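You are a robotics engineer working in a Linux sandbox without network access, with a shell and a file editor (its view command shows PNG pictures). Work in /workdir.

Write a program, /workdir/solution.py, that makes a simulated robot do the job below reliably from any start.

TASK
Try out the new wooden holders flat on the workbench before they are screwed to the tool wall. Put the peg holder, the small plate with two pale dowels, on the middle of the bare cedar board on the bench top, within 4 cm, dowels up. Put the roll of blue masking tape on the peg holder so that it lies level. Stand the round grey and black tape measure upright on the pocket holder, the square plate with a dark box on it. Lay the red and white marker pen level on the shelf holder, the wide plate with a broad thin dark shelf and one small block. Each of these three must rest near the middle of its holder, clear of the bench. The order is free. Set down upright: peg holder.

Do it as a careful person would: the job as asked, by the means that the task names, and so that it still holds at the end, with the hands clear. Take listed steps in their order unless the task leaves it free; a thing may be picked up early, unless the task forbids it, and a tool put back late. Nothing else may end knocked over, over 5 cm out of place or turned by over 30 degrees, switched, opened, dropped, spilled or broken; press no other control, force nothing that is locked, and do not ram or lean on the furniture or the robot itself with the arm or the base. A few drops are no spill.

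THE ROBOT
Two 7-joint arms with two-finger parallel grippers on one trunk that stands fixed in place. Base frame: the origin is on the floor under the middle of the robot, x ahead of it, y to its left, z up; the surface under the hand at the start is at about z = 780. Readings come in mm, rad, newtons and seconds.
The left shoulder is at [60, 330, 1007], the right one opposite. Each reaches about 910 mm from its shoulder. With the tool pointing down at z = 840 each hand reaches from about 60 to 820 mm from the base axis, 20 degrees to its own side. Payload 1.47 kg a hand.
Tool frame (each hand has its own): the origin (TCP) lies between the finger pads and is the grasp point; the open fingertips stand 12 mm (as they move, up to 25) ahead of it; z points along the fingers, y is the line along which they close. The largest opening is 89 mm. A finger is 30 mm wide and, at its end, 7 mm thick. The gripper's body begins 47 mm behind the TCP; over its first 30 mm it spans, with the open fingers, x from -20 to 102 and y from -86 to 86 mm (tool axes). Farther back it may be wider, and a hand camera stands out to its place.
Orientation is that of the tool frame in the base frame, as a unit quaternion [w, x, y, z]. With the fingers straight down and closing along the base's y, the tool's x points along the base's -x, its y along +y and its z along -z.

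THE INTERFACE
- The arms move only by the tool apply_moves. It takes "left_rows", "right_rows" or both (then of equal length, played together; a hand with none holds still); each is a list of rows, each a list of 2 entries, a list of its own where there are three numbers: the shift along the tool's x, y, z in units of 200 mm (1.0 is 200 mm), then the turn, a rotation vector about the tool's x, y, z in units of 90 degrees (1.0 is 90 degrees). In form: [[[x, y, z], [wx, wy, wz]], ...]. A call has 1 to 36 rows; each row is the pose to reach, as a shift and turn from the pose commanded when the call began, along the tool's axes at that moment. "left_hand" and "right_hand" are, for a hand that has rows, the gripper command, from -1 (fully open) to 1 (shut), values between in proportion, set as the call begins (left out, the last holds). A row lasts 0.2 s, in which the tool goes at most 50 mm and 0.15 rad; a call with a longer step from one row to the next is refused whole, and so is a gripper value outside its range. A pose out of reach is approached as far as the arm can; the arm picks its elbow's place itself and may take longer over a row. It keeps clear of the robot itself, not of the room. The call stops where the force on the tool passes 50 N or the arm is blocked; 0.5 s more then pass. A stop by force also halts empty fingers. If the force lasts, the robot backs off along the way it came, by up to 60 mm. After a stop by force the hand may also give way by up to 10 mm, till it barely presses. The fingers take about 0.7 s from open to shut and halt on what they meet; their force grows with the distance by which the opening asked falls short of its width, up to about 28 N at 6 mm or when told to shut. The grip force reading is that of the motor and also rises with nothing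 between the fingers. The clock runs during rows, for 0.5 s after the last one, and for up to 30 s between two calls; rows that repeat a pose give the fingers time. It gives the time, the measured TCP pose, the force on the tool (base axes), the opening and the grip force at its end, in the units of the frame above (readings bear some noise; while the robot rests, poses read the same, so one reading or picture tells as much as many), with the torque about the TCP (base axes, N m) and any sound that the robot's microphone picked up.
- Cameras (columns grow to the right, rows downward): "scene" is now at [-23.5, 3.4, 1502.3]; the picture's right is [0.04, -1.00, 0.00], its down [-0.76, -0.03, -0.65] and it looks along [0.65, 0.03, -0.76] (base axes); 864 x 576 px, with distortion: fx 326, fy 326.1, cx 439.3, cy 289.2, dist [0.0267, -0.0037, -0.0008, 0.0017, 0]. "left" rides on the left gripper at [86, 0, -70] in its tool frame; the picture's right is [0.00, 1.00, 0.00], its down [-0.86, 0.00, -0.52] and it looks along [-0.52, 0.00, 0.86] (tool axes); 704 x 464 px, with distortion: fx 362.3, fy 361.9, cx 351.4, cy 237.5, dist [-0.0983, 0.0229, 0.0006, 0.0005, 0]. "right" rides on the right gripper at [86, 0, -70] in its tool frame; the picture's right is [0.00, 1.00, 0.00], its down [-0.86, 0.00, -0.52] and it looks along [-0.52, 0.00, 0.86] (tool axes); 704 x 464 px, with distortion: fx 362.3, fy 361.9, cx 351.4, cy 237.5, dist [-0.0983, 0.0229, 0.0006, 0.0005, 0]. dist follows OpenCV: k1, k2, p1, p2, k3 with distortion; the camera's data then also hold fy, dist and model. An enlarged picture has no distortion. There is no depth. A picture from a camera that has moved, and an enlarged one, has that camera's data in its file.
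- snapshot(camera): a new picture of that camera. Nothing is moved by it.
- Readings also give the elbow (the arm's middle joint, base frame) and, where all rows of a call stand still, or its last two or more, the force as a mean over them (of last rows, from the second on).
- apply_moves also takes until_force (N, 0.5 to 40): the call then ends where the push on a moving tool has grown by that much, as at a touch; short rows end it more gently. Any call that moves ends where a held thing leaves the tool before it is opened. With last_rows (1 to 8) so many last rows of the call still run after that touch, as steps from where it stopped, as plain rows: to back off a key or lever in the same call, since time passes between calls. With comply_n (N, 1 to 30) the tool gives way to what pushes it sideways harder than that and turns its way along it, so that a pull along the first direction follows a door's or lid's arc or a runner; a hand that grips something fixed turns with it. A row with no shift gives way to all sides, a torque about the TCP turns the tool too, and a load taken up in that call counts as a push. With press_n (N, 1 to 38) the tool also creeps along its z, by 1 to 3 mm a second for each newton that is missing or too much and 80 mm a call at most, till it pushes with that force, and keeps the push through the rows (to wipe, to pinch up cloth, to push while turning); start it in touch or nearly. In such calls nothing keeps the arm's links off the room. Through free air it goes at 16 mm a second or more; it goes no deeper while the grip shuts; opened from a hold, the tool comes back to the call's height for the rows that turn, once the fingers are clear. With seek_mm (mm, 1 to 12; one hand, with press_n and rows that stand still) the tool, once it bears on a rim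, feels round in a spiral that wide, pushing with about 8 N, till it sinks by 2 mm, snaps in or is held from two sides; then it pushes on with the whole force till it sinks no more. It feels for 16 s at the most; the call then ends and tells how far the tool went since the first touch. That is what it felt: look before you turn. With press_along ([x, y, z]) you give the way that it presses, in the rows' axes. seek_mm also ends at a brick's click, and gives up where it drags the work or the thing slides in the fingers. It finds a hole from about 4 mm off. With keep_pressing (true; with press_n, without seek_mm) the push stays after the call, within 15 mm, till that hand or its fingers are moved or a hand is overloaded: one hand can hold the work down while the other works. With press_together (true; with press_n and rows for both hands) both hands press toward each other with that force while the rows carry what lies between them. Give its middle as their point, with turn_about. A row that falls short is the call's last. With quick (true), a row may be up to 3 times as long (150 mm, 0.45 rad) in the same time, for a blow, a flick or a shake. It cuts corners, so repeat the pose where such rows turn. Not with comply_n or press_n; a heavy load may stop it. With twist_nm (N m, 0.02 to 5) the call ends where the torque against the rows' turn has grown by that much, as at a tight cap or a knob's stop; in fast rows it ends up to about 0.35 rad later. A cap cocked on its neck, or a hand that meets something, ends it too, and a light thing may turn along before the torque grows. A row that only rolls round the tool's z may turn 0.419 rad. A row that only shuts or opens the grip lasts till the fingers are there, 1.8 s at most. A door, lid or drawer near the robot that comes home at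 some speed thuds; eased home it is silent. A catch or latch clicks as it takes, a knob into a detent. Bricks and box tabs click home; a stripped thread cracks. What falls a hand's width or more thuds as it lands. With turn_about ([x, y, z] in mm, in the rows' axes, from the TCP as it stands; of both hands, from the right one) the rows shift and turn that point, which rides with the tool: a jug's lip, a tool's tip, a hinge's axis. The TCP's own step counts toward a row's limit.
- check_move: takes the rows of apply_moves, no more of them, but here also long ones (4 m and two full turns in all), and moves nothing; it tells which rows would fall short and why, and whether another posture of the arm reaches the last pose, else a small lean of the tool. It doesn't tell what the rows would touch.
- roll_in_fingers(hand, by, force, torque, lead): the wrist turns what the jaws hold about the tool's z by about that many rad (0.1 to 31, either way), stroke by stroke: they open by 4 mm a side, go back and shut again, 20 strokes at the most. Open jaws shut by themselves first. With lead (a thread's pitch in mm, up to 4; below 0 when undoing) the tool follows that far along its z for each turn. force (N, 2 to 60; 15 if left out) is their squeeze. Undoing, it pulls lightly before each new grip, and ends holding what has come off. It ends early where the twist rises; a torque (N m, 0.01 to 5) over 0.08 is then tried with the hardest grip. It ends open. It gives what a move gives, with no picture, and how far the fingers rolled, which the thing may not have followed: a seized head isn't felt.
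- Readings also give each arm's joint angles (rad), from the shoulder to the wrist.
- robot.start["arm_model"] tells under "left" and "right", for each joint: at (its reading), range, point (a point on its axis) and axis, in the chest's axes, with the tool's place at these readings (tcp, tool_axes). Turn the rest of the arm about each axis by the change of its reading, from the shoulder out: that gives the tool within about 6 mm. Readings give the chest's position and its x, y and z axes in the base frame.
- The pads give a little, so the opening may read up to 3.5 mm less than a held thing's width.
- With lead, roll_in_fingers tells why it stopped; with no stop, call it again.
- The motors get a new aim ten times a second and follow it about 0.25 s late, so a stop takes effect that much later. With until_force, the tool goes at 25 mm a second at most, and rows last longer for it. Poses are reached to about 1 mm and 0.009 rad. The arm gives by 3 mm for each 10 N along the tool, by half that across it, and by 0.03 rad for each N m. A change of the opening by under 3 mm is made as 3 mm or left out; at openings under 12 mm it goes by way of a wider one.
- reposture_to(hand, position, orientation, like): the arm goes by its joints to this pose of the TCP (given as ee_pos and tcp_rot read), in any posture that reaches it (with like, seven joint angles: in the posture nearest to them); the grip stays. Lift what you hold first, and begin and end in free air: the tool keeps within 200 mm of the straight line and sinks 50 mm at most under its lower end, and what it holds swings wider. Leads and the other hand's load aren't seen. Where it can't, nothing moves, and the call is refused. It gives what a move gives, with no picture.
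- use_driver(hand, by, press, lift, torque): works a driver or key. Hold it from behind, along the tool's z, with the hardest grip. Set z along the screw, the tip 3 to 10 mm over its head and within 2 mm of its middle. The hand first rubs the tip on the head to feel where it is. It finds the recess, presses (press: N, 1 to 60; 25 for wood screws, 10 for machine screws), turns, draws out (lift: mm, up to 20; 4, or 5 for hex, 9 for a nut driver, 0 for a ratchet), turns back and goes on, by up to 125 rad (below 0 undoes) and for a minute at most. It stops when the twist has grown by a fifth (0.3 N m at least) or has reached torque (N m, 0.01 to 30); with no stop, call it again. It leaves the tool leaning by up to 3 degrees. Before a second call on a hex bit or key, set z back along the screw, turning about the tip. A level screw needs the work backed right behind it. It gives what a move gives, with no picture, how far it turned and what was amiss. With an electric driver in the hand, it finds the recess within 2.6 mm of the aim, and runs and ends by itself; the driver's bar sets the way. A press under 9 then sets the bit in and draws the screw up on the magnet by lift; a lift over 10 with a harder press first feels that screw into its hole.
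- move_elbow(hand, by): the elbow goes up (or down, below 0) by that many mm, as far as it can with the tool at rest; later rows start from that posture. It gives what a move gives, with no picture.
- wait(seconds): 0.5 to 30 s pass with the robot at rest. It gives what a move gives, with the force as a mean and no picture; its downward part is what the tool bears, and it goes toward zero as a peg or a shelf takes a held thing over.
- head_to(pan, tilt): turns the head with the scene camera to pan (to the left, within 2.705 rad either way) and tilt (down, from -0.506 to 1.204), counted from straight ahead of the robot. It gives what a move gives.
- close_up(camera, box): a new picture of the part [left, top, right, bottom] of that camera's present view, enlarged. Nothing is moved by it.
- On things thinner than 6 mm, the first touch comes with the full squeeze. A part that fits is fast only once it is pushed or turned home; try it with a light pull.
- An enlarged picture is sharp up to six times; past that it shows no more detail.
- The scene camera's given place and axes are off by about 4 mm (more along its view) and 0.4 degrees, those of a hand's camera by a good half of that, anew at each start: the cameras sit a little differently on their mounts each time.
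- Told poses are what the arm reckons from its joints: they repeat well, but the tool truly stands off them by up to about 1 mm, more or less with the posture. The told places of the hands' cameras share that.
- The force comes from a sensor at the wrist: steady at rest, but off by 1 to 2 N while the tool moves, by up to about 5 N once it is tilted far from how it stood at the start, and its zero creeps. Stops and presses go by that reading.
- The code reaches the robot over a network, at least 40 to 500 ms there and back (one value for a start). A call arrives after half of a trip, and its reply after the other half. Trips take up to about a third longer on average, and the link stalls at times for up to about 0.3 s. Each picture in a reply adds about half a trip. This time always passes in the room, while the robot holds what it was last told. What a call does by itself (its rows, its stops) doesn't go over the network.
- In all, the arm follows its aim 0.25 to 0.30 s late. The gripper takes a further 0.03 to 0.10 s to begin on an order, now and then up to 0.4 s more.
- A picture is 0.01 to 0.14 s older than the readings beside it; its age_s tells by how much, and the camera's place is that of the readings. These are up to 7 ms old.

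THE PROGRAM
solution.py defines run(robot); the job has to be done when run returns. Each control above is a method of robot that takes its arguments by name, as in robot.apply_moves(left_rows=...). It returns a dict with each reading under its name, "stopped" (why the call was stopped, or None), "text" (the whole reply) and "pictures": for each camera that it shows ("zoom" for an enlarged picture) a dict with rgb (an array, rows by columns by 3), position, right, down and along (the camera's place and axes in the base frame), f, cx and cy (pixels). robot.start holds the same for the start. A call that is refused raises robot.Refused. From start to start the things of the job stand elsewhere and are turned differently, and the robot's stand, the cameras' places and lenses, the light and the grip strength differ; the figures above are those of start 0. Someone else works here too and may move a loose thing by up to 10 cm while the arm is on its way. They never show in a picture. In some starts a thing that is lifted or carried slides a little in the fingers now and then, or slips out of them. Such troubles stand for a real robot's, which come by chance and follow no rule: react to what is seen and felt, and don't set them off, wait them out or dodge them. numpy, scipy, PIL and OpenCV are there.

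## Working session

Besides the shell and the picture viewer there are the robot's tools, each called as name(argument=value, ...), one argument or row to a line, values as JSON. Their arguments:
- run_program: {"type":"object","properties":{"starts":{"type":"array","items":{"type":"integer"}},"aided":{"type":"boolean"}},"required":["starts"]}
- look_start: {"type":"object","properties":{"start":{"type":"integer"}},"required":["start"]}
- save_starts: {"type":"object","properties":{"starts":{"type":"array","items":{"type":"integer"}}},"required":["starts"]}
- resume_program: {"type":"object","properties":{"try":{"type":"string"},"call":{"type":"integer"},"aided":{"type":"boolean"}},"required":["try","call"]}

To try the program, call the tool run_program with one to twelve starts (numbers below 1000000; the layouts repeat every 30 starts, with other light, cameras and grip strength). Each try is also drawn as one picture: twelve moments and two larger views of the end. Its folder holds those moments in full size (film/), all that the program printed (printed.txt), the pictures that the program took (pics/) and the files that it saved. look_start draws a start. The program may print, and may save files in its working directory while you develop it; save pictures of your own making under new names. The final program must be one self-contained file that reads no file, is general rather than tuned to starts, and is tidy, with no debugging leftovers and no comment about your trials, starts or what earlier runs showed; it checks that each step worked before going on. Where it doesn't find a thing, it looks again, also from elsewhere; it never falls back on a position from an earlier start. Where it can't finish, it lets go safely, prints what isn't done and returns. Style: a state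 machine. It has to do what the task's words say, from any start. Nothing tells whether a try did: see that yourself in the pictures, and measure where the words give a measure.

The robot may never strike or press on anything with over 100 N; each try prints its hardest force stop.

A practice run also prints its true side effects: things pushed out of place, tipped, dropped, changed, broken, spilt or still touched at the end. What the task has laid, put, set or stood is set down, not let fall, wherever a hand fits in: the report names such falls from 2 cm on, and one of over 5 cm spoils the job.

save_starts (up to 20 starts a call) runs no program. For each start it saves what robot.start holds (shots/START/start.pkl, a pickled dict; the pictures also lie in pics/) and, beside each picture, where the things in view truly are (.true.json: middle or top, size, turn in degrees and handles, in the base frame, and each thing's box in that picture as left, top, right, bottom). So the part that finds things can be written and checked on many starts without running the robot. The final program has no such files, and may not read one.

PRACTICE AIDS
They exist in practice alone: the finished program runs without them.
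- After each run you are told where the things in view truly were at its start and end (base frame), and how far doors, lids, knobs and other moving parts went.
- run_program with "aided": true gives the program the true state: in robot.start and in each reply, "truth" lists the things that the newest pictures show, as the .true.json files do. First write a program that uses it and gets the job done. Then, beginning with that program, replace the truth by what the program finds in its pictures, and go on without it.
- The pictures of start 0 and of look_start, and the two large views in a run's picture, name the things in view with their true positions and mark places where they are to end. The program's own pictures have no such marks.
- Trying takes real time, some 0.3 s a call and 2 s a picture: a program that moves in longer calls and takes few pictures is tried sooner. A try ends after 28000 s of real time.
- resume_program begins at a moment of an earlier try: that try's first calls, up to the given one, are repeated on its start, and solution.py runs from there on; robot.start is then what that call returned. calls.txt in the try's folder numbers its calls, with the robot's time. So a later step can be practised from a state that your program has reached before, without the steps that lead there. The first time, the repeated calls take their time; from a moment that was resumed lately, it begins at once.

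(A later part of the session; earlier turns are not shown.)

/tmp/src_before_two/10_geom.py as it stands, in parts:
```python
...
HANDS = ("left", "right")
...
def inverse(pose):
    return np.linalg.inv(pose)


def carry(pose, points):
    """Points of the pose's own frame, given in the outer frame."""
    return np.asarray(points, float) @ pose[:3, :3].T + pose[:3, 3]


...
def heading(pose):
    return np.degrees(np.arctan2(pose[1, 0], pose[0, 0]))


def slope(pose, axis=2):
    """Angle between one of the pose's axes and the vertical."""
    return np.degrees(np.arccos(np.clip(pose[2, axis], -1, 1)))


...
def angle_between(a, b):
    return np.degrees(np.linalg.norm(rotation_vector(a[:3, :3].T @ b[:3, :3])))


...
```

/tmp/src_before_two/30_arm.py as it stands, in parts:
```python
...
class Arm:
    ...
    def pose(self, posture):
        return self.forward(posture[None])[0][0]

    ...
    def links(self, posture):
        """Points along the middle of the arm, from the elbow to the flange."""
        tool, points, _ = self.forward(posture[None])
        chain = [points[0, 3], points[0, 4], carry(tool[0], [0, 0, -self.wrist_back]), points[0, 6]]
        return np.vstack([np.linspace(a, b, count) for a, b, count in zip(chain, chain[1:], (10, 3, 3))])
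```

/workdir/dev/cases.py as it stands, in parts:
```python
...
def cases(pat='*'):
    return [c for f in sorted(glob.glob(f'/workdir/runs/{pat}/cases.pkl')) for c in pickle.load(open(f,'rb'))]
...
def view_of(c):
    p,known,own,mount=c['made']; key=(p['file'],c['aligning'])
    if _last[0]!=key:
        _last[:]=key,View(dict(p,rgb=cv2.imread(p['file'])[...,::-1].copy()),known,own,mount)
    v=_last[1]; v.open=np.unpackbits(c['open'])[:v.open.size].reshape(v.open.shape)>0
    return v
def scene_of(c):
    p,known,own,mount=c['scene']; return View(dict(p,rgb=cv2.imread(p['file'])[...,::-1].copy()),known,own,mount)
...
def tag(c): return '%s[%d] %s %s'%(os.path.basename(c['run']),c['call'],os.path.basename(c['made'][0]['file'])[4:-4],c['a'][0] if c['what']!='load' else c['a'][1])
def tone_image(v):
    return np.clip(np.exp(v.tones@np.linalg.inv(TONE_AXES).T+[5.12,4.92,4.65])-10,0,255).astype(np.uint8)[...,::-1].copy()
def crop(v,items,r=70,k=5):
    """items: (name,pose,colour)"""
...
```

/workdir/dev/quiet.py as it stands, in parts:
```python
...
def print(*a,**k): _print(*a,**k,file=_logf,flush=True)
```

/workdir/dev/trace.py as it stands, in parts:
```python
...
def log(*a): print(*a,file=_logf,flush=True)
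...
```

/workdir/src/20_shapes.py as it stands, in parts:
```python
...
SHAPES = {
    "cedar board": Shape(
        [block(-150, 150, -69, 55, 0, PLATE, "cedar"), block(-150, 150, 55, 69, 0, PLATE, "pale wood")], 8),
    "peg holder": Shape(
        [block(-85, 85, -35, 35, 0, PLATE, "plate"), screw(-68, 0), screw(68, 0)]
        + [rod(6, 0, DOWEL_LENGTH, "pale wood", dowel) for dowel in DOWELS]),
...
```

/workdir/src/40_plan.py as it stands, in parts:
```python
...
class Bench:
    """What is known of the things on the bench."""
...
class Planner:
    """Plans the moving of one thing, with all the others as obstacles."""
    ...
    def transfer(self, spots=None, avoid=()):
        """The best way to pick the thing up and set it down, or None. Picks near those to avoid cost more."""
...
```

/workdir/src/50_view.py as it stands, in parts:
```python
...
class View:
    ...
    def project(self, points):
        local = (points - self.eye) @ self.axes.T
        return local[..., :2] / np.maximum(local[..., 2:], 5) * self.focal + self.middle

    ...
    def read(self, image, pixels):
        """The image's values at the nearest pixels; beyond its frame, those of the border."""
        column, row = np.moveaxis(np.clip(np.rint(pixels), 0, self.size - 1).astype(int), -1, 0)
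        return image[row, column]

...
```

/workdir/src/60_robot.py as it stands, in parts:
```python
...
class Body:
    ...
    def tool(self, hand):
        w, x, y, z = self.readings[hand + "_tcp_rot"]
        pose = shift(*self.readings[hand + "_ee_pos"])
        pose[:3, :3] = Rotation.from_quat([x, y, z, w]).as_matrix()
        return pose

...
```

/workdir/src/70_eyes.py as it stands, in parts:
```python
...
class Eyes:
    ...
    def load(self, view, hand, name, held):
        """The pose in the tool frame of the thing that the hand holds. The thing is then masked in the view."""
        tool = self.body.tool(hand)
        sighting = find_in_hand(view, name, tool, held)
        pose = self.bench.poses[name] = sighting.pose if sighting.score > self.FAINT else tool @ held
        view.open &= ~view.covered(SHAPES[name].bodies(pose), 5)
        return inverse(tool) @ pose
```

```bash
cd /workdir && cat dev/lib.py && cat > /tmp/a.py <<'E'
exec(open('/workdir/dev/cases.py').read())
rows=[]
for pat,calls in (('014_start8',(84,101,127)),('014_start13',(69,148))):
    for c in cases(pat):
        if c['what']=='examine' and c['call'] in calls:
            n='tape measure'; p=c['after'][n]; print(tag(c),c['truth'][n],heading(p),slope(p))
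            v=view_of(c); s=scene_of(c)
            def raw(v,f,r,k):
                m=v.project(carry(p,SHAPES[n].centre)); A=np.float32([[k,0,(r-m[0])*k],[0,k,(r-m[1])*k]])
                im=tone_image(v); im=(255*(im/255.)**.6).astype(np.uint8)
                return cv2.warpAffine(im,A,(int(2*r*k),int(2*r*k)),flags=cv2.INTER_CUBIC)
            rows.append(np.vstack([raw(v,0,75,2),raw(s,0,50,3)]))
cv2.imwrite('/workdir/v/a.png',np.hstack(rows))
E
python3 /tmp/a.py
```

```text
import glob,pickle,json,time,sys
for f in sorted(glob.glob('/workdir/src/[0-8]*.py')): exec(compile(open(f).read(),f,'exec'))
np.set_printoptions(precision=1,suppress=True,linewidth=200)
NAME={'cedar offcut':'cedar board'}
def truth_poses(things):
    P={}
    for t in things:
        n=NAME.get(t['name'],t['name'])
        if n not in SHAPES: continue
        c=list(t['centre'])
        if n in('masking tape','tape measure','marker pen'): c[2]=sum(t['foot_top_z'])/2
        else: c[2]=t['foot_top_z'][0]
        P[n]=shift(*c)@turn(z=t['yaw'])
    return P
def start_truth(s):
    return sum((json.load(open(f'/workdir/shots/{s}/pics/000_{c}.true.json'))['things'] for c in('scene','left','right')),[])
014_start8[84] right tape measure {'name': 'tape measure', 'centre': [465.0, -242.0, 813.0], 'size': [72.0, 32.0, 67.0], 'yaw': 165.0, 'tilt': 1, 'foot_top_z': [780.0, 847.0]} 164.84462356524133 8.537736462515939e-07
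014_start8[101] right tape measure {'name': 'tape measure', 'centre': [536.0, -317.0, 815.0], 'size': [72.0, 32.0, 67.0], 'yaw': -25.0, 'tilt': 126, 'foot_top_z': [766.0, 864.0]} -24.998596233366882 0.0
014_start8[127] right tape measure {'name': 'tape measure', 'centre': [354.0, -386.0, 889.0], 'size': [72.0, 32.0, 67.0], 'yaw': 35.0, 'tilt': 155, 'foot_top_z': [843.0, 935.0]} 35.14712926599929 8.537736462515939e-07
014_start13[69] right tape measure {'name': 'tape measure', 'centre': [541.0, -65.0, 815.0], 'size': [72.0, 32.0, 67.0], 'yaw': 66.0, 'tilt': 120, 'foot_top_z': [767.0, 863.0]} 46.88182878373606 117.29270566422649
014_start13[148] left tape measure {'name': 'tape measure', 'centre': [503.0, -191.0, 814.0], 'size': [72.0, 32.0, 67.0], 'yaw': 96.0, 'tilt': 101, 'foot_top_z': [772.0, 856.0]} -78.78690387679089 104.27762300326393
```

View /workdir/v/a.png

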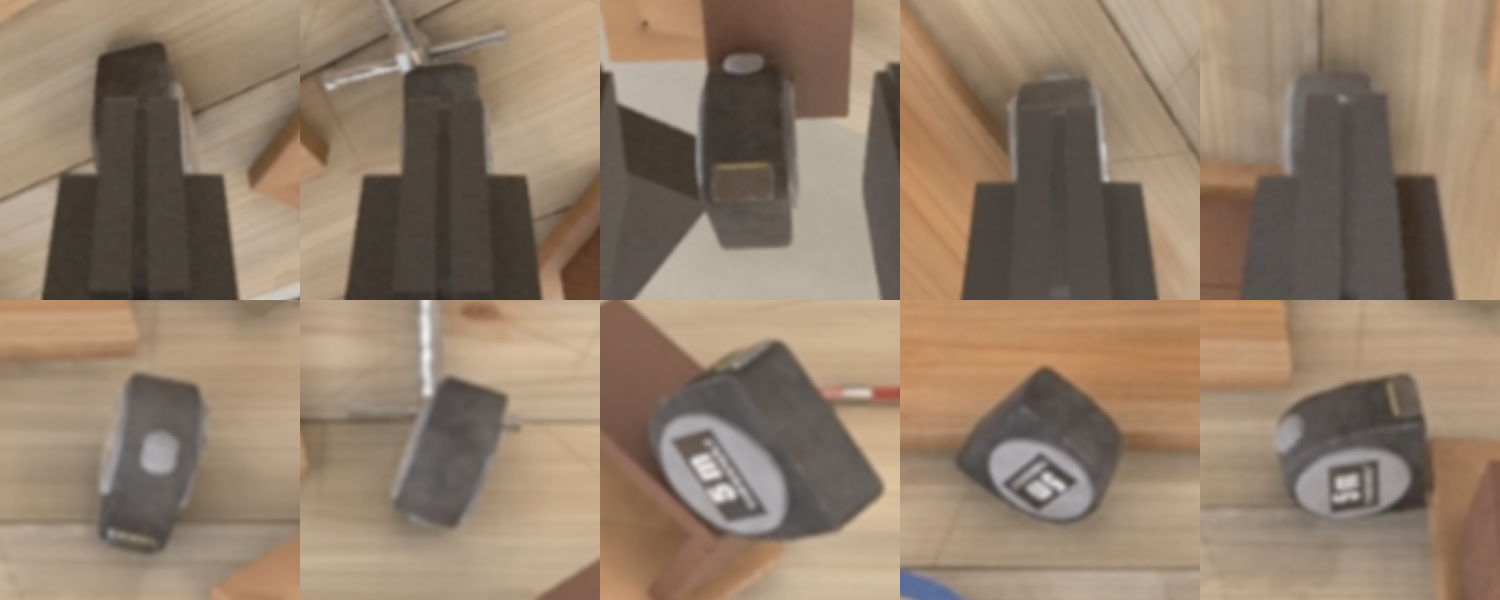

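```bash
cd /workdir && sed -n '/\[69\] tape/,/\[137\] tape/p' runs/014_start13/log.txt | grep "tape measure\|CHOOSE" | cut -c1-170; echo; sed -n '/\[82\] tape/,/\[96\] tape/p' runs/014_start33/log.txt | grep -v "SEEN" | cut -c1-170; grep "CHOOSE -> APPROACH" runs/014_start33/log.txt | cut -c1-150; echo;  sed -n '/\[114\] tape/,/\[165\] /p' runs/014_start16/log.txt | grep -v "SEEN" | cut -c1-170; cat runs/014_start33/calls.txt | sed -n 80,90p | cut -c1-400
```

```text
     [69] tape measure EXAMINED 0.61/117 0.54/22 0.34/108 0.51/110 moved 4 [546. -65. 811.] err [ 5. -0. -4.] tilt 117/120 top [767.0, 863.0]
[69] t=174 cpu 15.9 LOOK_CLOSER -> CHOOSE 
[69] t=174 cpu 1.1 CHOOSE -> APPROACH peg holder right cost 0.8 lean 0 skew 0 
     [86] tape measure SEEN near 0.61 v1.00 moved 7 [546. -65. 811.] err [ 5.  0. -4.] tilt 117/119 top [767.0, 863.0]
[86] t=220 cpu 27.7 SURVEY -> CHOOSE 
[86] t=220 cpu 0.0 CHOOSE -> LOOK_CLOSER 
[88] t=251 cpu 40.4 LOOK_CLOSER -> CHOOSE 
[88] t=251 cpu 1.3 CHOOSE -> APPROACH peg holder right cost 0.5 lean 13 skew 0 
     [113] tape measure SEEN near 0.61 v1.00 moved 12 [547. -65. 811.] err [ 5. -0. -4.] tilt 117/119 top [767.0, 863.0]
[113] t=327 cpu 0.9 SURVEY -> CHOOSE 
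[113] t=327 cpu 0.9 CHOOSE -> APPROACH masking tape left cost 1.8 lean 18 skew 0 
     [131] tape measure SEEN near 0.41 v1.00 far 0.51 moved 12 [537. -72. 813.] err [ 3.  2. -0.] tilt 0/103 top [771.0, 857.0]
[131] t=360 cpu 4.7 SURVEY -> CHOOSE 
[131] t=360 cpu 0.4 CHOOSE -> APPROACH tape measure right cost 3.5 lean 0 skew 0 
     [135] tape measure SEEN near 0.41 v1.00 far 0.45 moved 9 [537. -63. 814.] err [ 3. 11. -0.] tilt 0/103 top [771.0, 857.0] ERRBIG
     [137] tape measure SEEN near 0.37 v1.00 far 0.37 moved 2 [536. -62. 814.] err [ 2. 12. -0.] tilt 0/103 top [771.0, 857.0] ERRBIG

     [82] tape measure EXAMINED 0.63/90 0.42/20 0.62/90 0.34/72 moved 0 [ 358. -186.  798.] err [-2. -3.  2.] tilt 90/90 top [780.0, 812.0]
[82] t=200 cpu 16.6 LOOK_CLOSER -> CHOOSE 
[82] t=200 cpu 0.2 CHOOSE -> APPROACH tape measure left cost 8.5 lean 55 skew 0 
   REFUSED reposture_to it found no way there; nothing moved
   REFUSED reposture_to it found no way there; nothing moved
   REFUSED reposture_to it found no way there; nothing moved
[85] t=225 cpu 0.0 APPROACH -> SURVEY tcp [ 461.   22. 1046.] gap 26.5 place [ 497. -262.  886.]
[87] t=229 cpu 0.6 SURVEY -> CHOOSE 
[87] t=229 cpu 0.0 CHOOSE -> LOOK_CLOSER 
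     [89] tape measure EXAMINED 0.63/90 0.38/0 0.63/90 0.40/75 moved 0 [ 358. -186.  798.] err [-2. -2.  2.] tilt 90/90 top [780.0, 812.0]
[89] t=232 cpu 15.7 LOOK_CLOSER -> CHOOSE 
[89] t=232 cpu 0.2 CHOOSE -> APPROACH tape measure left cost 12.5 lean 55 skew 0 
   REFUSED reposture_to it found no way there; nothing moved
   REFUSED reposture_to it found no way there; nothing moved
   REFUSED reposture_to it found no way there; nothing moved
[92] t=256 cpu 0.0 APPROACH -> SURVEY tcp [ 460.   21. 1045.] gap 26.5 place [ 497. -262.  886.]
[94] t=260 cpu 0.7 SURVEY -> CHOOSE 
[94] t=260 cpu 0.0 CHOOSE -> LOOK_CLOSER 
     [96] tape measure EXAMINED 0.63/90 0.39/0 0.62/90 0.34/90 moved 0 [ 358. -186.  798.] err [-2. -2.  2.] tilt 90/90 top [780.0, 812.0]
[4] t=10 cpu 0.8 CHOOSE -> APPROACH marker pen left cost 3.4 lean 8 skew 0 
[16] t=55 cpu 0.7 CHOOSE -> APPROACH marker pen left cost 4.3 lean 8 skew 0 
[37] t=98 cpu 0.8 CHOOSE -> APPROACH marker pen left cost 3.2 lean 8 skew 0 
[62] t=153 cpu 0.4 CHOOSE -> APPROACH tape measure right cost 0.9 lean 0 skew 0 
[82] t=200 cpu 0.2 CHOOSE -> APPROACH tape measure left cost 8.5 lean 55 skew 0 
[89] t=232 cpu 0.2 CHOOSE -> APPROACH tape measure left cost 12.5 lean 55 skew 0 
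[96] t=264 cpu 0.2 CHOOSE -> APPROACH tape measure left cost 16.5 lean 55 skew 0 
[103] t=296 cpu 0.2 CHOOSE -> APPROACH tape measure left cost 20.5 lean 55 skew 0 
[110] t=329 cpu 0.2 CHOOSE -> APPROACH tape measure left cost 24.5 lean 55 skew 0 
[117] t=361 cpu 0.2 CHOOSE -> APPROACH tape measure left cost 28.5 lean 55 skew 0 
[124] t=392 cpu 0.2 CHOOSE -> APPROACH tape measure left cost 32.5 lean 55 skew 0 
[131] t=422 cpu 0.2 CHOOSE -> APPROACH tape measure left cost 36.5 lean 55 skew 0 
[136] t=451 cpu 0.9 CHOOSE -> APPROACH peg holder left cost 0.8 lean 0 skew 0 
[156] t=490 cpu 0.8 CHOOSE -> APPROACH peg holder left cost 0.4 lean 2 skew 0 
[180] t=564 cpu 0.9 CHOOSE -> APPROACH masking tape left cost 1.8 lean 18 skew 0 
[200] t=602 cpu 1.1 CHOOSE -> APPROACH masking tape right cost 1.6 lean 26 skew 0 

     [114] tape measure EXAMINED 0.61/90 0.40/0 0.61/90 0.23/90 moved 0 [ 382. -149.  798.] err [-3.  1.  2.] tilt 90/90 top [780.0, 812.0]
[114] t=244 cpu 15.0 LOOK_CLOSER -> CHOOSE 
[114] t=244 cpu 0.2 CHOOSE -> APPROACH tape measure right cost 10.8 lean 55 skew 0 
[116] t=263 cpu 0.0 APPROACH -> AIM tcp [ 300. -120.  985.] gap 88.8 place [ 388. -313.  886.]
[118] t=265 cpu 0.8 AIM -> AIM tcp [ 300. -121.  865.] gap 88.8 place [ 388. -313.  886.]
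[120] t=269 cpu 0.6 AIM -> AIM tcp [ 354. -137.  826.] gap 88.8 place [ 388. -313.  886.]
[122] t=272 cpu 0.5 AIM -> GRIP tcp [ 387. -147.  802.] gap 88.8 place [ 388. -313.  886.]
[124] t=276 cpu 0.0 GRIP -> CARRY tcp [ 386. -148.  873.] gap 72.5 place [ 388. -313.  886.]
     [125] held 0.46 change [ 4.7  2.3 -4.9] 18deg err [ 2.  4. -3.] tilt 108/90 top [850.0, 882.0]
     [126] stopped: stopped in row 4 (right hand): the held thing left the tool; the commanded pose is now the measured one
[126] t=278 cpu 0.4 CARRY -> LOST tcp [ 389. -174.  923.] gap 0.0 place [ 403. -321.  890.]
[126] t=278 cpu 0.0 LOST -> SURVEY tcp [ 389. -174.  923.] gap 0.0 place [ 403. -321.  890.]
[129] t=282 cpu 10.7 SURVEY -> CHOOSE 
[129] t=282 cpu 0.0 CHOOSE -> LOOK_CLOSER 
     [131] tape measure EXAMINED 0.59/90 0.22/0 0.59/90 0.23/90 moved 1 [ 390. -153.  798.] err [-3.  1.  2.] tilt 90/90 top [780.0, 812.0]
[131] t=296 cpu 13.6 LOOK_CLOSER -> CHOOSE 
[131] t=296 cpu 0.2 CHOOSE -> APPROACH tape measure right cost 8.2 lean 55 skew 0 
[133] t=314 cpu 0.0 APPROACH -> AIM tcp [ 307. -128.  985.] gap 88.8 place [ 399. -316.  886.]
[135] t=315 cpu 0.8 AIM -> AIM tcp [ 307. -128.  865.] gap 88.8 place [ 399. -316.  886.]
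[137] t=319 cpu 0.7 AIM -> AIM tcp [ 362. -142.  826.] gap 88.8 place [ 399. -316.  886.]
[139] t=323 cpu 0.4 AIM -> GRIP tcp [ 395. -151.  803.] gap 88.8 place [ 399. -316.  886.]
[141] t=327 cpu 0.0 GRIP -> CARRY tcp [ 394. -151.  896.] gap 72.0 place [ 399. -316.  886.]
     [142] held 0.44 change [ 6.6  1.7 -7.7] 22deg err [ 4.  3. -6.] tilt 112/90 top [873.0, 905.0]
     [143] stopped: stopped in row 5 (right hand): the held thing left the tool; the commanded pose is now the measured one
     [143] text: heard: thud
[143] t=329 cpu 0.4 CARRY -> LOST tcp [ 398. -195.  939.] gap 0.0 place [ 406. -321.  892.]
[143] t=329 cpu 0.0 LOST -> SURVEY tcp [ 398. -195.  939.] gap 0.0 place [ 406. -321.  892.]
[146] t=332 cpu 10.1 SURVEY -> CHOOSE 
[146] t=332 cpu 0.0 CHOOSE -> LOOK_CLOSER 
     [148] tape measure EXAMINED 0.64/90 0.39/17 0.64/90 0.22/90 moved 2 [ 413. -180.  798.] err [-1.  1.  2.] tilt 90/90 top [780.0, 812.0]
[148] t=346 cpu 12.1 LOOK_CLOSER -> CHOOSE 
[148] t=346 cpu 0.2 CHOOSE -> APPROACH tape measure right cost 8.3 lean 55 skew 0 
[150] t=362 cpu 0.0 APPROACH -> AIM tcp [ 348. -123.  984.] gap 88.8 place [ 399. -316.  886.]
[152] t=364 cpu 1.1 AIM -> AIM tcp [ 348. -123.  866.] gap 88.8 place [ 399. -316.  886.]
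[154] t=368 cpu 0.7 AIM -> AIM tcp [ 391. -157.  825.] gap 88.8 place [ 399. -316.  886.]
[156] t=371 cpu 0.6 AIM -> GRIP tcp [ 416. -178.  803.] gap 88.8 place [ 399. -316.  886.]
[158] t=376 cpu 0.0 GRIP -> CARRY tcp [ 416. -178.  917.] gap 72.0 place [ 399. -316.  886.]
     [159] held 0.46 change [ 5.8  0.4 -4.6] 19deg err [ 4.  3. -2.] tilt 109/90 top [894.0, 926.0]
[160] t=380 cpu 0.4 CARRY -> CARRY tcp [ 404. -318.  937.] gap 72.0 place [ 404. -318.  890.]
     [161] held 0.52 change [ 0.1  0.1 -1. ] 2deg err [-2.  5. -1.] tilt 17/0 top [904.0, 971.0]
[162] t=383 cpu 1.3 CARRY -> LOWER tcp [ 404. -318.  936.] gap 72.0 place [ 404. -319.  891.]
     [164] held 0.46 change [-0.5  0.3  0.1] 1deg err [-2.  4. -1.] tilt 17/1 top [875.0, 943.0]
[164] t=384 cpu 1.3 LOWER -> TOUCH_DOWN tcp [ 404. -319.  909.] gap 72.0 place [ 404. -319.  891.]
     [165] stopped: stopped in row 19 (right hand): the force on the tool changed by as much as was asked; the commanded pose now 
80 184.1 s close_up
81 200.4 s reposture_to
82 200.7 s snapshot
83 219.9 s reposture_to
84 223.2 s reposture_to
85 225.2 s reposture_to
86 229.1 s reposture_to
87 229.4 s close_up
88 232.5 s reposture_to
89 232.7 s snapshot
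90 251.0 s reposture_to
```

```bash
cd /workdir && cat > /tmp/a.py <<'E'
exec(open('/workdir/dev/cases.py').read())
rows=[]
for c in cases('014_start16'):
    if c['what']=='load' and c['call'] in (34,36,38,40,47) :
        n=c['a'][1]; p=c['after'][n]; print(tag(c),c['truth'][n])
        v=view_of(c); tool=c['tools'][c['a'][0]]
        rows.append(crop(v,[(n,tool@c['a'][2],(0,255,0)),(n,p,(255,0,255))],125,2))
cv2.imwrite('/workdir/v/a.png',np.hstack(rows))
E
python3 /tmp/a.py;  sed -n '/\[24\] marker/,/\[42\] /p' runs/014_start16/log.txt | cut -c1-170
```

```text
014_start16[40] left marker pen {'name': 'marker pen', 'centre': [393.0, 471.0, 823.0], 'size': [135.0, 20.0, 18.0], 'yaw': -176.0, 'tilt': 71, 'foot_top_z': [806.0, 839.0]}
014_start16[47] left marker pen {'name': 'marker pen', 'centre': [399.0, 469.0, 820.0], 'size': [135.0, 20.0, 18.0], 'yaw': -175.0, 'tilt': 71, 'foot_top_z': [803.0, 836.0]}
     [24] marker pen EXAMINED 0.70/0 0.70/0 0.25/12 0.70/0 moved 2 [505. 383. 789.] err [ 1. -0. -1.] tilt 0/72 top [777.0, 803.0]
[24] t=62 cpu 3.0 LOOK_CLOSER -> CHOOSE 
[24] t=62 cpu 0.5 CHOOSE -> APPROACH marker pen left cost 3.4 lean 8 skew 0 
[26] t=71 cpu 0.0 APPROACH -> AIM tcp [446. 335. 980.] gap 34.1 place [333. 464. 824.]
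     [28] marker pen SEEN near 0.63 v0.70 moved 1 [504. 382. 789.] err [ 0. -1. -1.] tilt 0/72 top [777.0, 803.0]
[28] t=72 cpu 0.3 AIM -> AIM tcp [447. 335. 917.] gap 34.1 place [333. 464. 824.]
     [30] marker pen SEEN near 0.62 v0.67 moved 1 [506. 382. 789.] err [ 2. -1. -1.] tilt 0/72 top [777.0, 803.0]
[30] t=76 cpu 0.3 AIM -> AIM tcp [452. 340. 848.] gap 34.1 place [333. 464. 824.]
     [32] marker pen SEEN near 0.52 v0.67 far 0.52 moved 0 [505. 382. 789.] err [ 1. -1. -1.] tilt 0/72 top [777.0, 803.0]
[32] t=79 cpu 0.5 AIM -> GRIP tcp [459. 344. 808.] gap 34.1 place [333. 464. 824.]
[34] t=83 cpu 0.0 GRIP -> CARRY tcp [458. 344. 916.] gap 17.5 place [333. 464. 824.]
     [35] held 0.49 change [ 0.5 -0.7  0.2] 1deg err [ 1. -1. -1.] tilt 1/72 top [885.0, 911.0]
[36] t=86 cpu 0.3 CARRY -> CARRY tcp [334. 465. 939.] gap 17.5 place [333. 465. 825.]
     [37] held 0.44 change [0.3 0.5 0.3] 0deg err [ 1. -1. -1.] tilt 0/72 top [906.0, 934.0]
     [37] shelf holder SEEN near 0.57 v0.63 moved 1 [414. 475. 780.] err [ 0. -0. -0.] tilt 0/0 top [780.0, 866.0]
[38] t=87 cpu 0.4 CARRY -> LOWER tcp [334. 465. 940.] gap 17.5 place [333. 465. 825.]
     [40] held 0.52 change [-12.    0.3 -28.5] 22deg err [-11.  -0. -29.] tilt 22/71 top [806.0, 839.0] ERRBIG
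[40] t=92 cpu 0.9 LOWER -> LIFT_AGAIN tcp [333. 466. 842.] gap 17.5 place [333. 465. 825.]
[41] t=95 cpu 0.0 LIFT_AGAIN -> CARRY tcp [333. 466. 940.] gap 17.5 place [333. 465. 825.]
     [42] held 0.43 change [-0.3 -0.1  0.1] 2deg err [-11.   0. -28.] tilt 23/71 top [903.0, 937.0] ERRBIG
```

View /workdir/v/a.png

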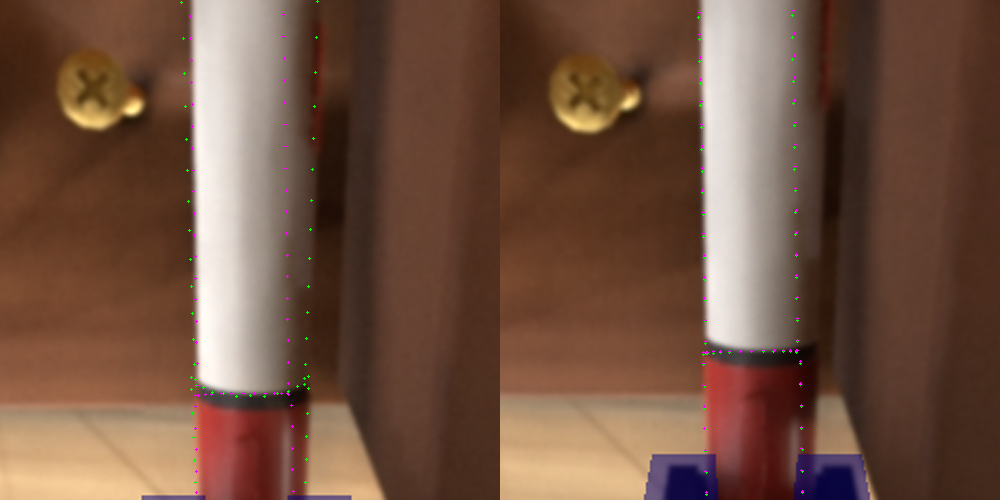

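```bash
cd /workdir && ls runs/*/cases.pkl | wc -l; ls -d runs/014_start18 runs/014_start17 runs/014_start31 runs/014_start34 | xargs -P2 -n1 env OMP_NUM_THREADS=1 python3 dev/replay.py; cat > /tmp/a.py <<'E'
exec(open('/workdir/dev/cases.py').read())
import collections
last={}
out=collections.defaultdict(list)
for c in cases('*'):
    if c['what']!='load': 
        continue
    n=c['a'][1]; t=c['truth'].get(n)
    if not t: continue
    tool=c['tools'][c['a'][0]]
    loc=carry(inverse(tool),t['centre'])
    was=carry(c['a'][2],SHAPES[n].centre)
    est=carry(c['result'],SHAPES[n].centre)
    d=np.linalg.norm(loc-was); e=np.linalg.norm(loc-est)
    out[n].append((d,e))
    if d>7 or e>7: print(tag(c),'true-was',(loc-was).round(),'true-est',(loc-est).round(),'h',np.diff(t.get('foot_top_z',[0,0])),'tilt',t['tilt'],'dang %.0f'%angle_between(c['a'][2],c['result']))
for n,v in out.items(): print(n,len(v),np.percentile(v,[50,90,99],axis=0).T)
E
python3 /tmp/a.py
```

```text
26
/workdir/runs/014_start17 119
/workdir/runs/014_start18 157
/workdir/runs/014_start34 108
/workdir/runs/014_start31 129
008_start13[67] right tape measure true-was [3. 1. 1.] true-est [2. 0. 7.] h [68.] tilt 1 dang 0
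009_start11[40] right tape measure true-was [ 3.  1. 44.] true-est [-1.  2.  4.] h [68.] tilt 1 dang 9
009_start6[40] right tape measure true-was [ 2.  1. 38.] true-est [-0.  1.  3.] h [67.] tilt 0 dang 4
009_start6[114] left masking tape true-was [ 6.  4. 11.] true-est [ 6.  4. 11.] h [56.] tilt 14 dang 0
009_start6[116] left masking tape true-was [ 7.  4. 11.] true-est [ 7.  4. 11.] h [56.] tilt 14 dang 0
009_start6[117] left masking tape true-was [ 7.  4. 11.] true-est [ 7.  4. 11.] h [56.] tilt 14 dang 0
009_start6[121] left masking tape true-was [5. 3. 8.] true-est [-1.  0.  0.] h [52.] tilt 10 dang 10
009_start7[23] right marker pen true-was [-3.  8.  4.] true-est [-3.  8.  4.] h [24.] tilt 78 dang 0
009_start7[25] right marker pen true-was [-3.  7.  5.] true-est [-3.  7.  5.] h [25.] tilt 78 dang 0
009_start7[28] right marker pen true-was [-4.  7.  5.] true-est [-4.  7.  5.] h [24.] tilt 78 dang 0
009_start7[30] right marker pen true-was [-3.  7.  4.] true-est [-3.  7.  4.] h [24.] tilt 79 dang 0
009_start7[73] right tape measure true-was [1. 0. 1.] true-est [3. 3. 6.] h [67.] tilt 0 dang 1
009_start7[75] right tape measure true-was [2. 3. 6.] true-est [0. 3. 6.] h [68.] tilt 1 dang 0
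009_start7[78] right tape measure true-was [0. 3. 7.] true-est [0. 3. 7.] h [67.] tilt 0 dang 0
009_start9[47] right tape measure true-was [1. 2. 7.] true-est [1. 2. 7.] h [67.] tilt 0 dang 0
010_start14[40] left marker pen true-was [ 1. -0. -1.] true-est [ 19.   3. -33.] h [28.] tilt 54 dang 22
010_start16[196] left masking tape true-was [-3.  3. -6.] true-est [ 1.  0. -1.] h [59.] tilt 13 dang 2
010_start18[122] right tape measure true-was [ 3. -0. 33.] true-est [0. 2. 0.] h [68.] tilt 1 dang 5
010_start30[61] left marker pen true-was [ 5. -2. -7.] true-est [ 4. -2. -5.] h [47.] tilt 53 dang 7
010_start30[68] left marker pen true-was [ 5. -2. -4.] true-est [ 5. -2. -4.] h [28.] tilt 53 dang 2
010_start30[109] left tape measure true-was [ 1. -1.  7.] true-est [ 1. -1.  8.] h [68.] tilt 1 dang 0
010_start30[111] left tape measure true-was [ 0. -2.  7.] true-est [ 1. -2.  7.] h [68.] tilt 1 dang 0
014_start13[142] right tape measure true-was [12.  0. -0.] true-est [ 10.   1. -14.] h [86.] tilt 103 dang 27
014_start16[40] left marker pen true-was [-1. -1. -0.] true-est [ 15.   1. -27.] h [33.] tilt 71 dang 22
014_start16[42] left marker pen true-was [ 14.   1. -26.] true-est [ 15.   1. -26.] h [34.] tilt 71 dang 2
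014_start16[45] left marker pen true-was [ 15.   0. -26.] true-est [ 14.   0. -26.] h [32.] tilt 71 dang 2
014_start16[47] left marker pen true-was [ 15.   1. -27.] true-est [ 14.   1. -26.] h [33.] tilt 71 dang 1
014_start16[49] left marker pen true-was [ 14.   1. -26.] true-est [ 14.   0. -26.] h [32.] tilt 71 dang 1
014_start16[52] left marker pen true-was [ 14.   0. -26.] true-est [ 15.   1. -26.] h [32.] tilt 71 dang 0
014_start16[54] left marker pen true-was [ 14.   1. -27.] true-est [ 14.   1. -25.] h [33.] tilt 71 dang 1
014_start16[56] left marker pen true-was [ 14.   0. -26.] true-est [ 14.   0. -26.] h [33.] tilt 71 dang 1
014_start16[142] right tape measure true-was [0. 0. 4.] true-est [ 3.  4. -6.] h [32.] tilt 90 dang 22
014_start18[125] right tape measure true-was [ 6.  4. -0.] true-est [ 5.  3. -3.] h [70.] tilt 5 dang 4
014_start34[26] right marker pen true-was [0. 4. 6.] true-est [-0.  0.  4.] h [18.] tilt 0 dang 3
014_start34[84] left tape measure true-was [-14.  -2.  47.] true-est [ 2. -2. -0.] h [67.] tilt 1 dang 23
014_start34[87] left tape measure true-was [ 1. -0. -1.] true-est [ 6.  1. -5.] h [90.] tilt 23 dang 1
014_start34[90] left tape measure true-was [ 7.  1. -4.] true-est [ 6.  2. -5.] h [90.] tilt 22 dang 1
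014_start34[92] left tape measure true-was [ 6.  2. -4.] true-est [ 6.  2. -4.] h [90.] tilt 23 dang 1
014_start34[111] left peg holder true-was [ 1. -0.  8.] true-est [ 1. -1. -0.] h [99.] tilt 4 dang 3
014_start8[112] right tape measure true-was [-4. -0. -3.] true-est [ -5.   1. -14.] h [98.] tilt 128 dang 28
014_start8[114] right tape measure true-was [-8.  1. -9.] true-est [-10.   1.  -6.] h [90.] tilt 159 dang 1
014_start8[117] right tape measure true-was [-9.  1. -5.] true-est [-10.   1.  -4.] h [88.] tilt 159 dang 0
014_start8[119] right tape measure true-was [-10.   1.  -5.] true-est [-10.   1.  -5.] h [89.] tilt 159 dang 0
014_start8[138] right tape measure true-was [7. 0. 4.] true-est [ 6. -2. 10.] h [93.] tilt 152 dang 4
014_start8[140] right tape measure true-was [ 7. -2.  9.] true-est [ 0. -1. -2.] h [95.] tilt 149 dang 31
marker pen 172 [[ 2.1  6.  30.2]
 [ 2.4  6.  30.3]]
tape measure 136 [[ 3.1  7.5 42.3]
 [ 3.4  7.2 13.9]]
peg holder 134 [[1.6 3.4 6.6]
 [1.8 3.  5. ]]
masking tape 138 [[ 2.5  4.6 13.3]
 [ 1.7  2.9 13.3]]
```

```bash
cd /workdir && cat > /tmp/a.py <<'E'
exec(open('/workdir/dev/cases.py').read())
rows=[]
for c in cases('014_start16'):
    if (c['what']=='load' and c['call'] in (125,142,159,161)) or (c['what']=='locate' and c['call'] in (122,120)):
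        n='tape measure'; p=c['after'][n]; print(tag(c),c['truth'][n])
        im=cv2.imread(c['made'][0]['file']); im=(255*(im/255.)**.7).astype(np.uint8)
        rows.append(im[64:464,130:570])
cv2.imwrite('/workdir/v/a.png',np.vstack([np.hstack(rows[:3]),np.hstack(rows[3:])]))
E
python3 /tmp/a.py;  sed -n '/\[80\] /,/\[96\] /p' runs/014_start34/log.txt | grep -v SEEN| cut -c1-170
```

```text
014_start16[120] right tape measure {'name': 'tape measure', 'centre': [385.0, -150.0, 796.0], 'size': [72.0, 32.0, 67.0], 'yaw': -107.0, 'tilt': 90, 'foot_top_z': [780.0, 812.0]}
014_start16[122] right tape measure {'name': 'tape measure', 'centre': [385.0, -150.0, 796.0], 'size': [72.0, 32.0, 67.0], 'yaw': -107.0, 'tilt': 90, 'foot_top_z': [780.0, 812.0]}
014_start16[125] right tape measure {'name': 'tape measure', 'centre': [385.0, -148.0, 866.0], 'size': [72.0, 32.0, 67.0], 'yaw': -105.0, 'tilt': 90, 'foot_top_z': [850.0, 882.0]}
014_start16[142] right tape measure {'name': 'tape measure', 'centre': [394.0, -151.0, 889.0], 'size': [72.0, 32.0, 67.0], 'yaw': -104.0, 'tilt': 90, 'foot_top_z': [873.0, 905.0]}
014_start16[159] right tape measure {'name': 'tape measure', 'centre': [415.0, -178.0, 910.0], 'size': [72.0, 32.0, 67.0], 'yaw': -129.0, 'tilt': 90, 'foot_top_z': [894.0, 926.0]}
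014_start16[161] right tape measure {'name': 'tape measure', 'centre': [397.0, -317.0, 937.0], 'size': [72.0, 32.0, 67.0], 'yaw': -98.0, 'tilt': 0, 'foot_top_z': [904.0, 971.0]}
```

View /workdir/v/a.png

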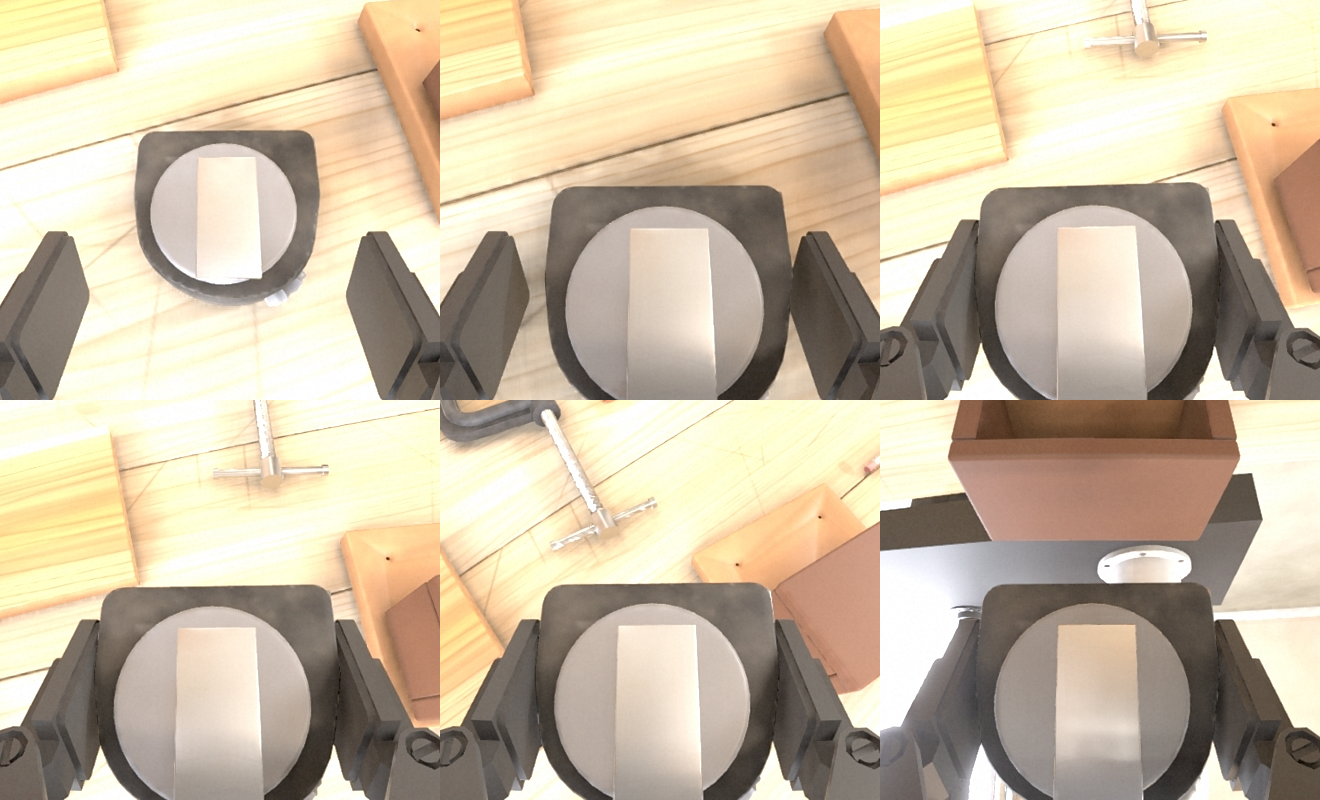

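```bash
cd /workdir && cat > /tmp/a.py <<'E'
exec(open('/workdir/dev/cases.py').read())
L=pickle.load(open('/workdir/runs/014_start33/log.pkl','rb')); st=L[0][3]
arms={h:Arm(st['arm_model'][h],np.array(st['chest position'])) for h in HANDS}
c=[c for c in cases('014_start33') if c['what']=='examine' and c['call']==82][0]
b=Bench(c['after']); 
for n,p in b.poses.items(): print(n,p[:3,3],heading(p))
print(b.poses['tape measure'].round(2))
P=Planner(arms,b,'tape measure'); pl=P.transfer()
np.set_printoptions(precision=2)
print(pl.hand,pl.cost,pl.pick,pl.posture,arms[pl.hand].pose(pl.posture),arms[pl.hand].links(pl.posture).round(),arms['right'].links(Arm.PARKED[0]).round(),arms['right'].pose(Arm.PARKED[0]),arms['left'].pose(Arm.PARKED[0]), arms['left'].low,arms['left'].high,sep='\n')
E
python3 /tmp/a.py; ls runs/014_start33/film
```

```text
cedar board [558.3  17.  780. ] -76.59727430694454
pocket holder [ 489.  -278.4  780. ] 155.05810856569943
shelf holder [666.5 318.8 780. ] 41.02238035230156
peg holder [452.3 244.7 780. ] -9.47856230446865
masking tape [372.8  96.7 792.3] -2.362770981882532
marker pen [650.1 308.2 804.6] 41.21911248704348
tape measure [ 358.  -186.5  798. ] -58.13279220890039
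[[   0.5   -0.    -0.8  358. ]
 [  -0.8   -0.    -0.5 -186.5]
 [   0.     1.    -0.   798. ]
 [   0.     0.     0.     1. ]]
left
8.506819941574697
[[   0.49    0.53    0.7   360.88]
 [   0.3    -0.85    0.43 -184.67]
 [   0.82    0.     -0.57  802.59]
 [   0.      0.      0.      1.  ]]
[ 1.5   0.69  0.03  1.22 -0.83  1.77  2.15]
[[   0.49    0.53    0.7   273.25]
 [   0.3    -0.85    0.43 -204.38]
 [   0.82    0.     -0.57  984.42]
 [   0.      0.      0.      1.  ]]
[[  74.  104. 1200.]
 [  76.   65. 1196.]
 [  77.   27. 1191.]
 [  79.  -12. 1187.]
 [  80.  -51. 1182.]
 [  82.  -90. 1178.]
 [  84. -128. 1174.]
 [  85. -167. 1169.]
 [  87. -206. 1165.]
 [  88. -244. 1160.]
 [  88. -244. 1160.]
 [  95. -278. 1143.]
 [ 102. -311. 1126.]
 [ 102. -311. 1126.]
 [ 135. -290. 1098.]
 [ 169. -269. 1070.]]
[[ -58. -220. 1257.]
 [ -30. -246. 1267.]
 [  -2. -271. 1276.]
 [  25. -297. 1285.]
 [  53. -323. 1295.]
 [  81. -349. 1304.]
 [ 108. -375. 1314.]
 [ 136. -401. 1323.]
 [ 164. -426. 1332.]
 [ 191. -452. 1342.]
 [ 191. -452. 1342.]
 [ 219. -478. 1343.]
 [ 247. -504. 1345.]
 [ 247. -504. 1345.]
 [ 249. -505. 1296.]
 [ 250. -507. 1248.]]
[[   0.73   -0.68    0.03  254.56]
 [  -0.68   -0.73   -0.03 -510.96]
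 [   0.04   -0.     -1.   1098.26]
 [   0.      0.      0.      1.  ]]
[[   0.73    0.68    0.03  254.59]
 [   0.68   -0.73    0.03  511.35]
 [   0.04    0.     -1.   1098.33]
 [   0.      0.      0.      1.  ]]
[-3.05 -2.02 -3.05 -0.05 -3.05 -1.66 -3.05]
[3.05 2.06 3.05 3.16 3.05 3.11 3.05]
00_0s.png
01_42s.png
02_69s.png
03_91s.png
04_118s.png
05_153s.png
06_184s.png
07_251s.png
08_348s.png
09_443s.png
10_584s.png
11_659s.png
```

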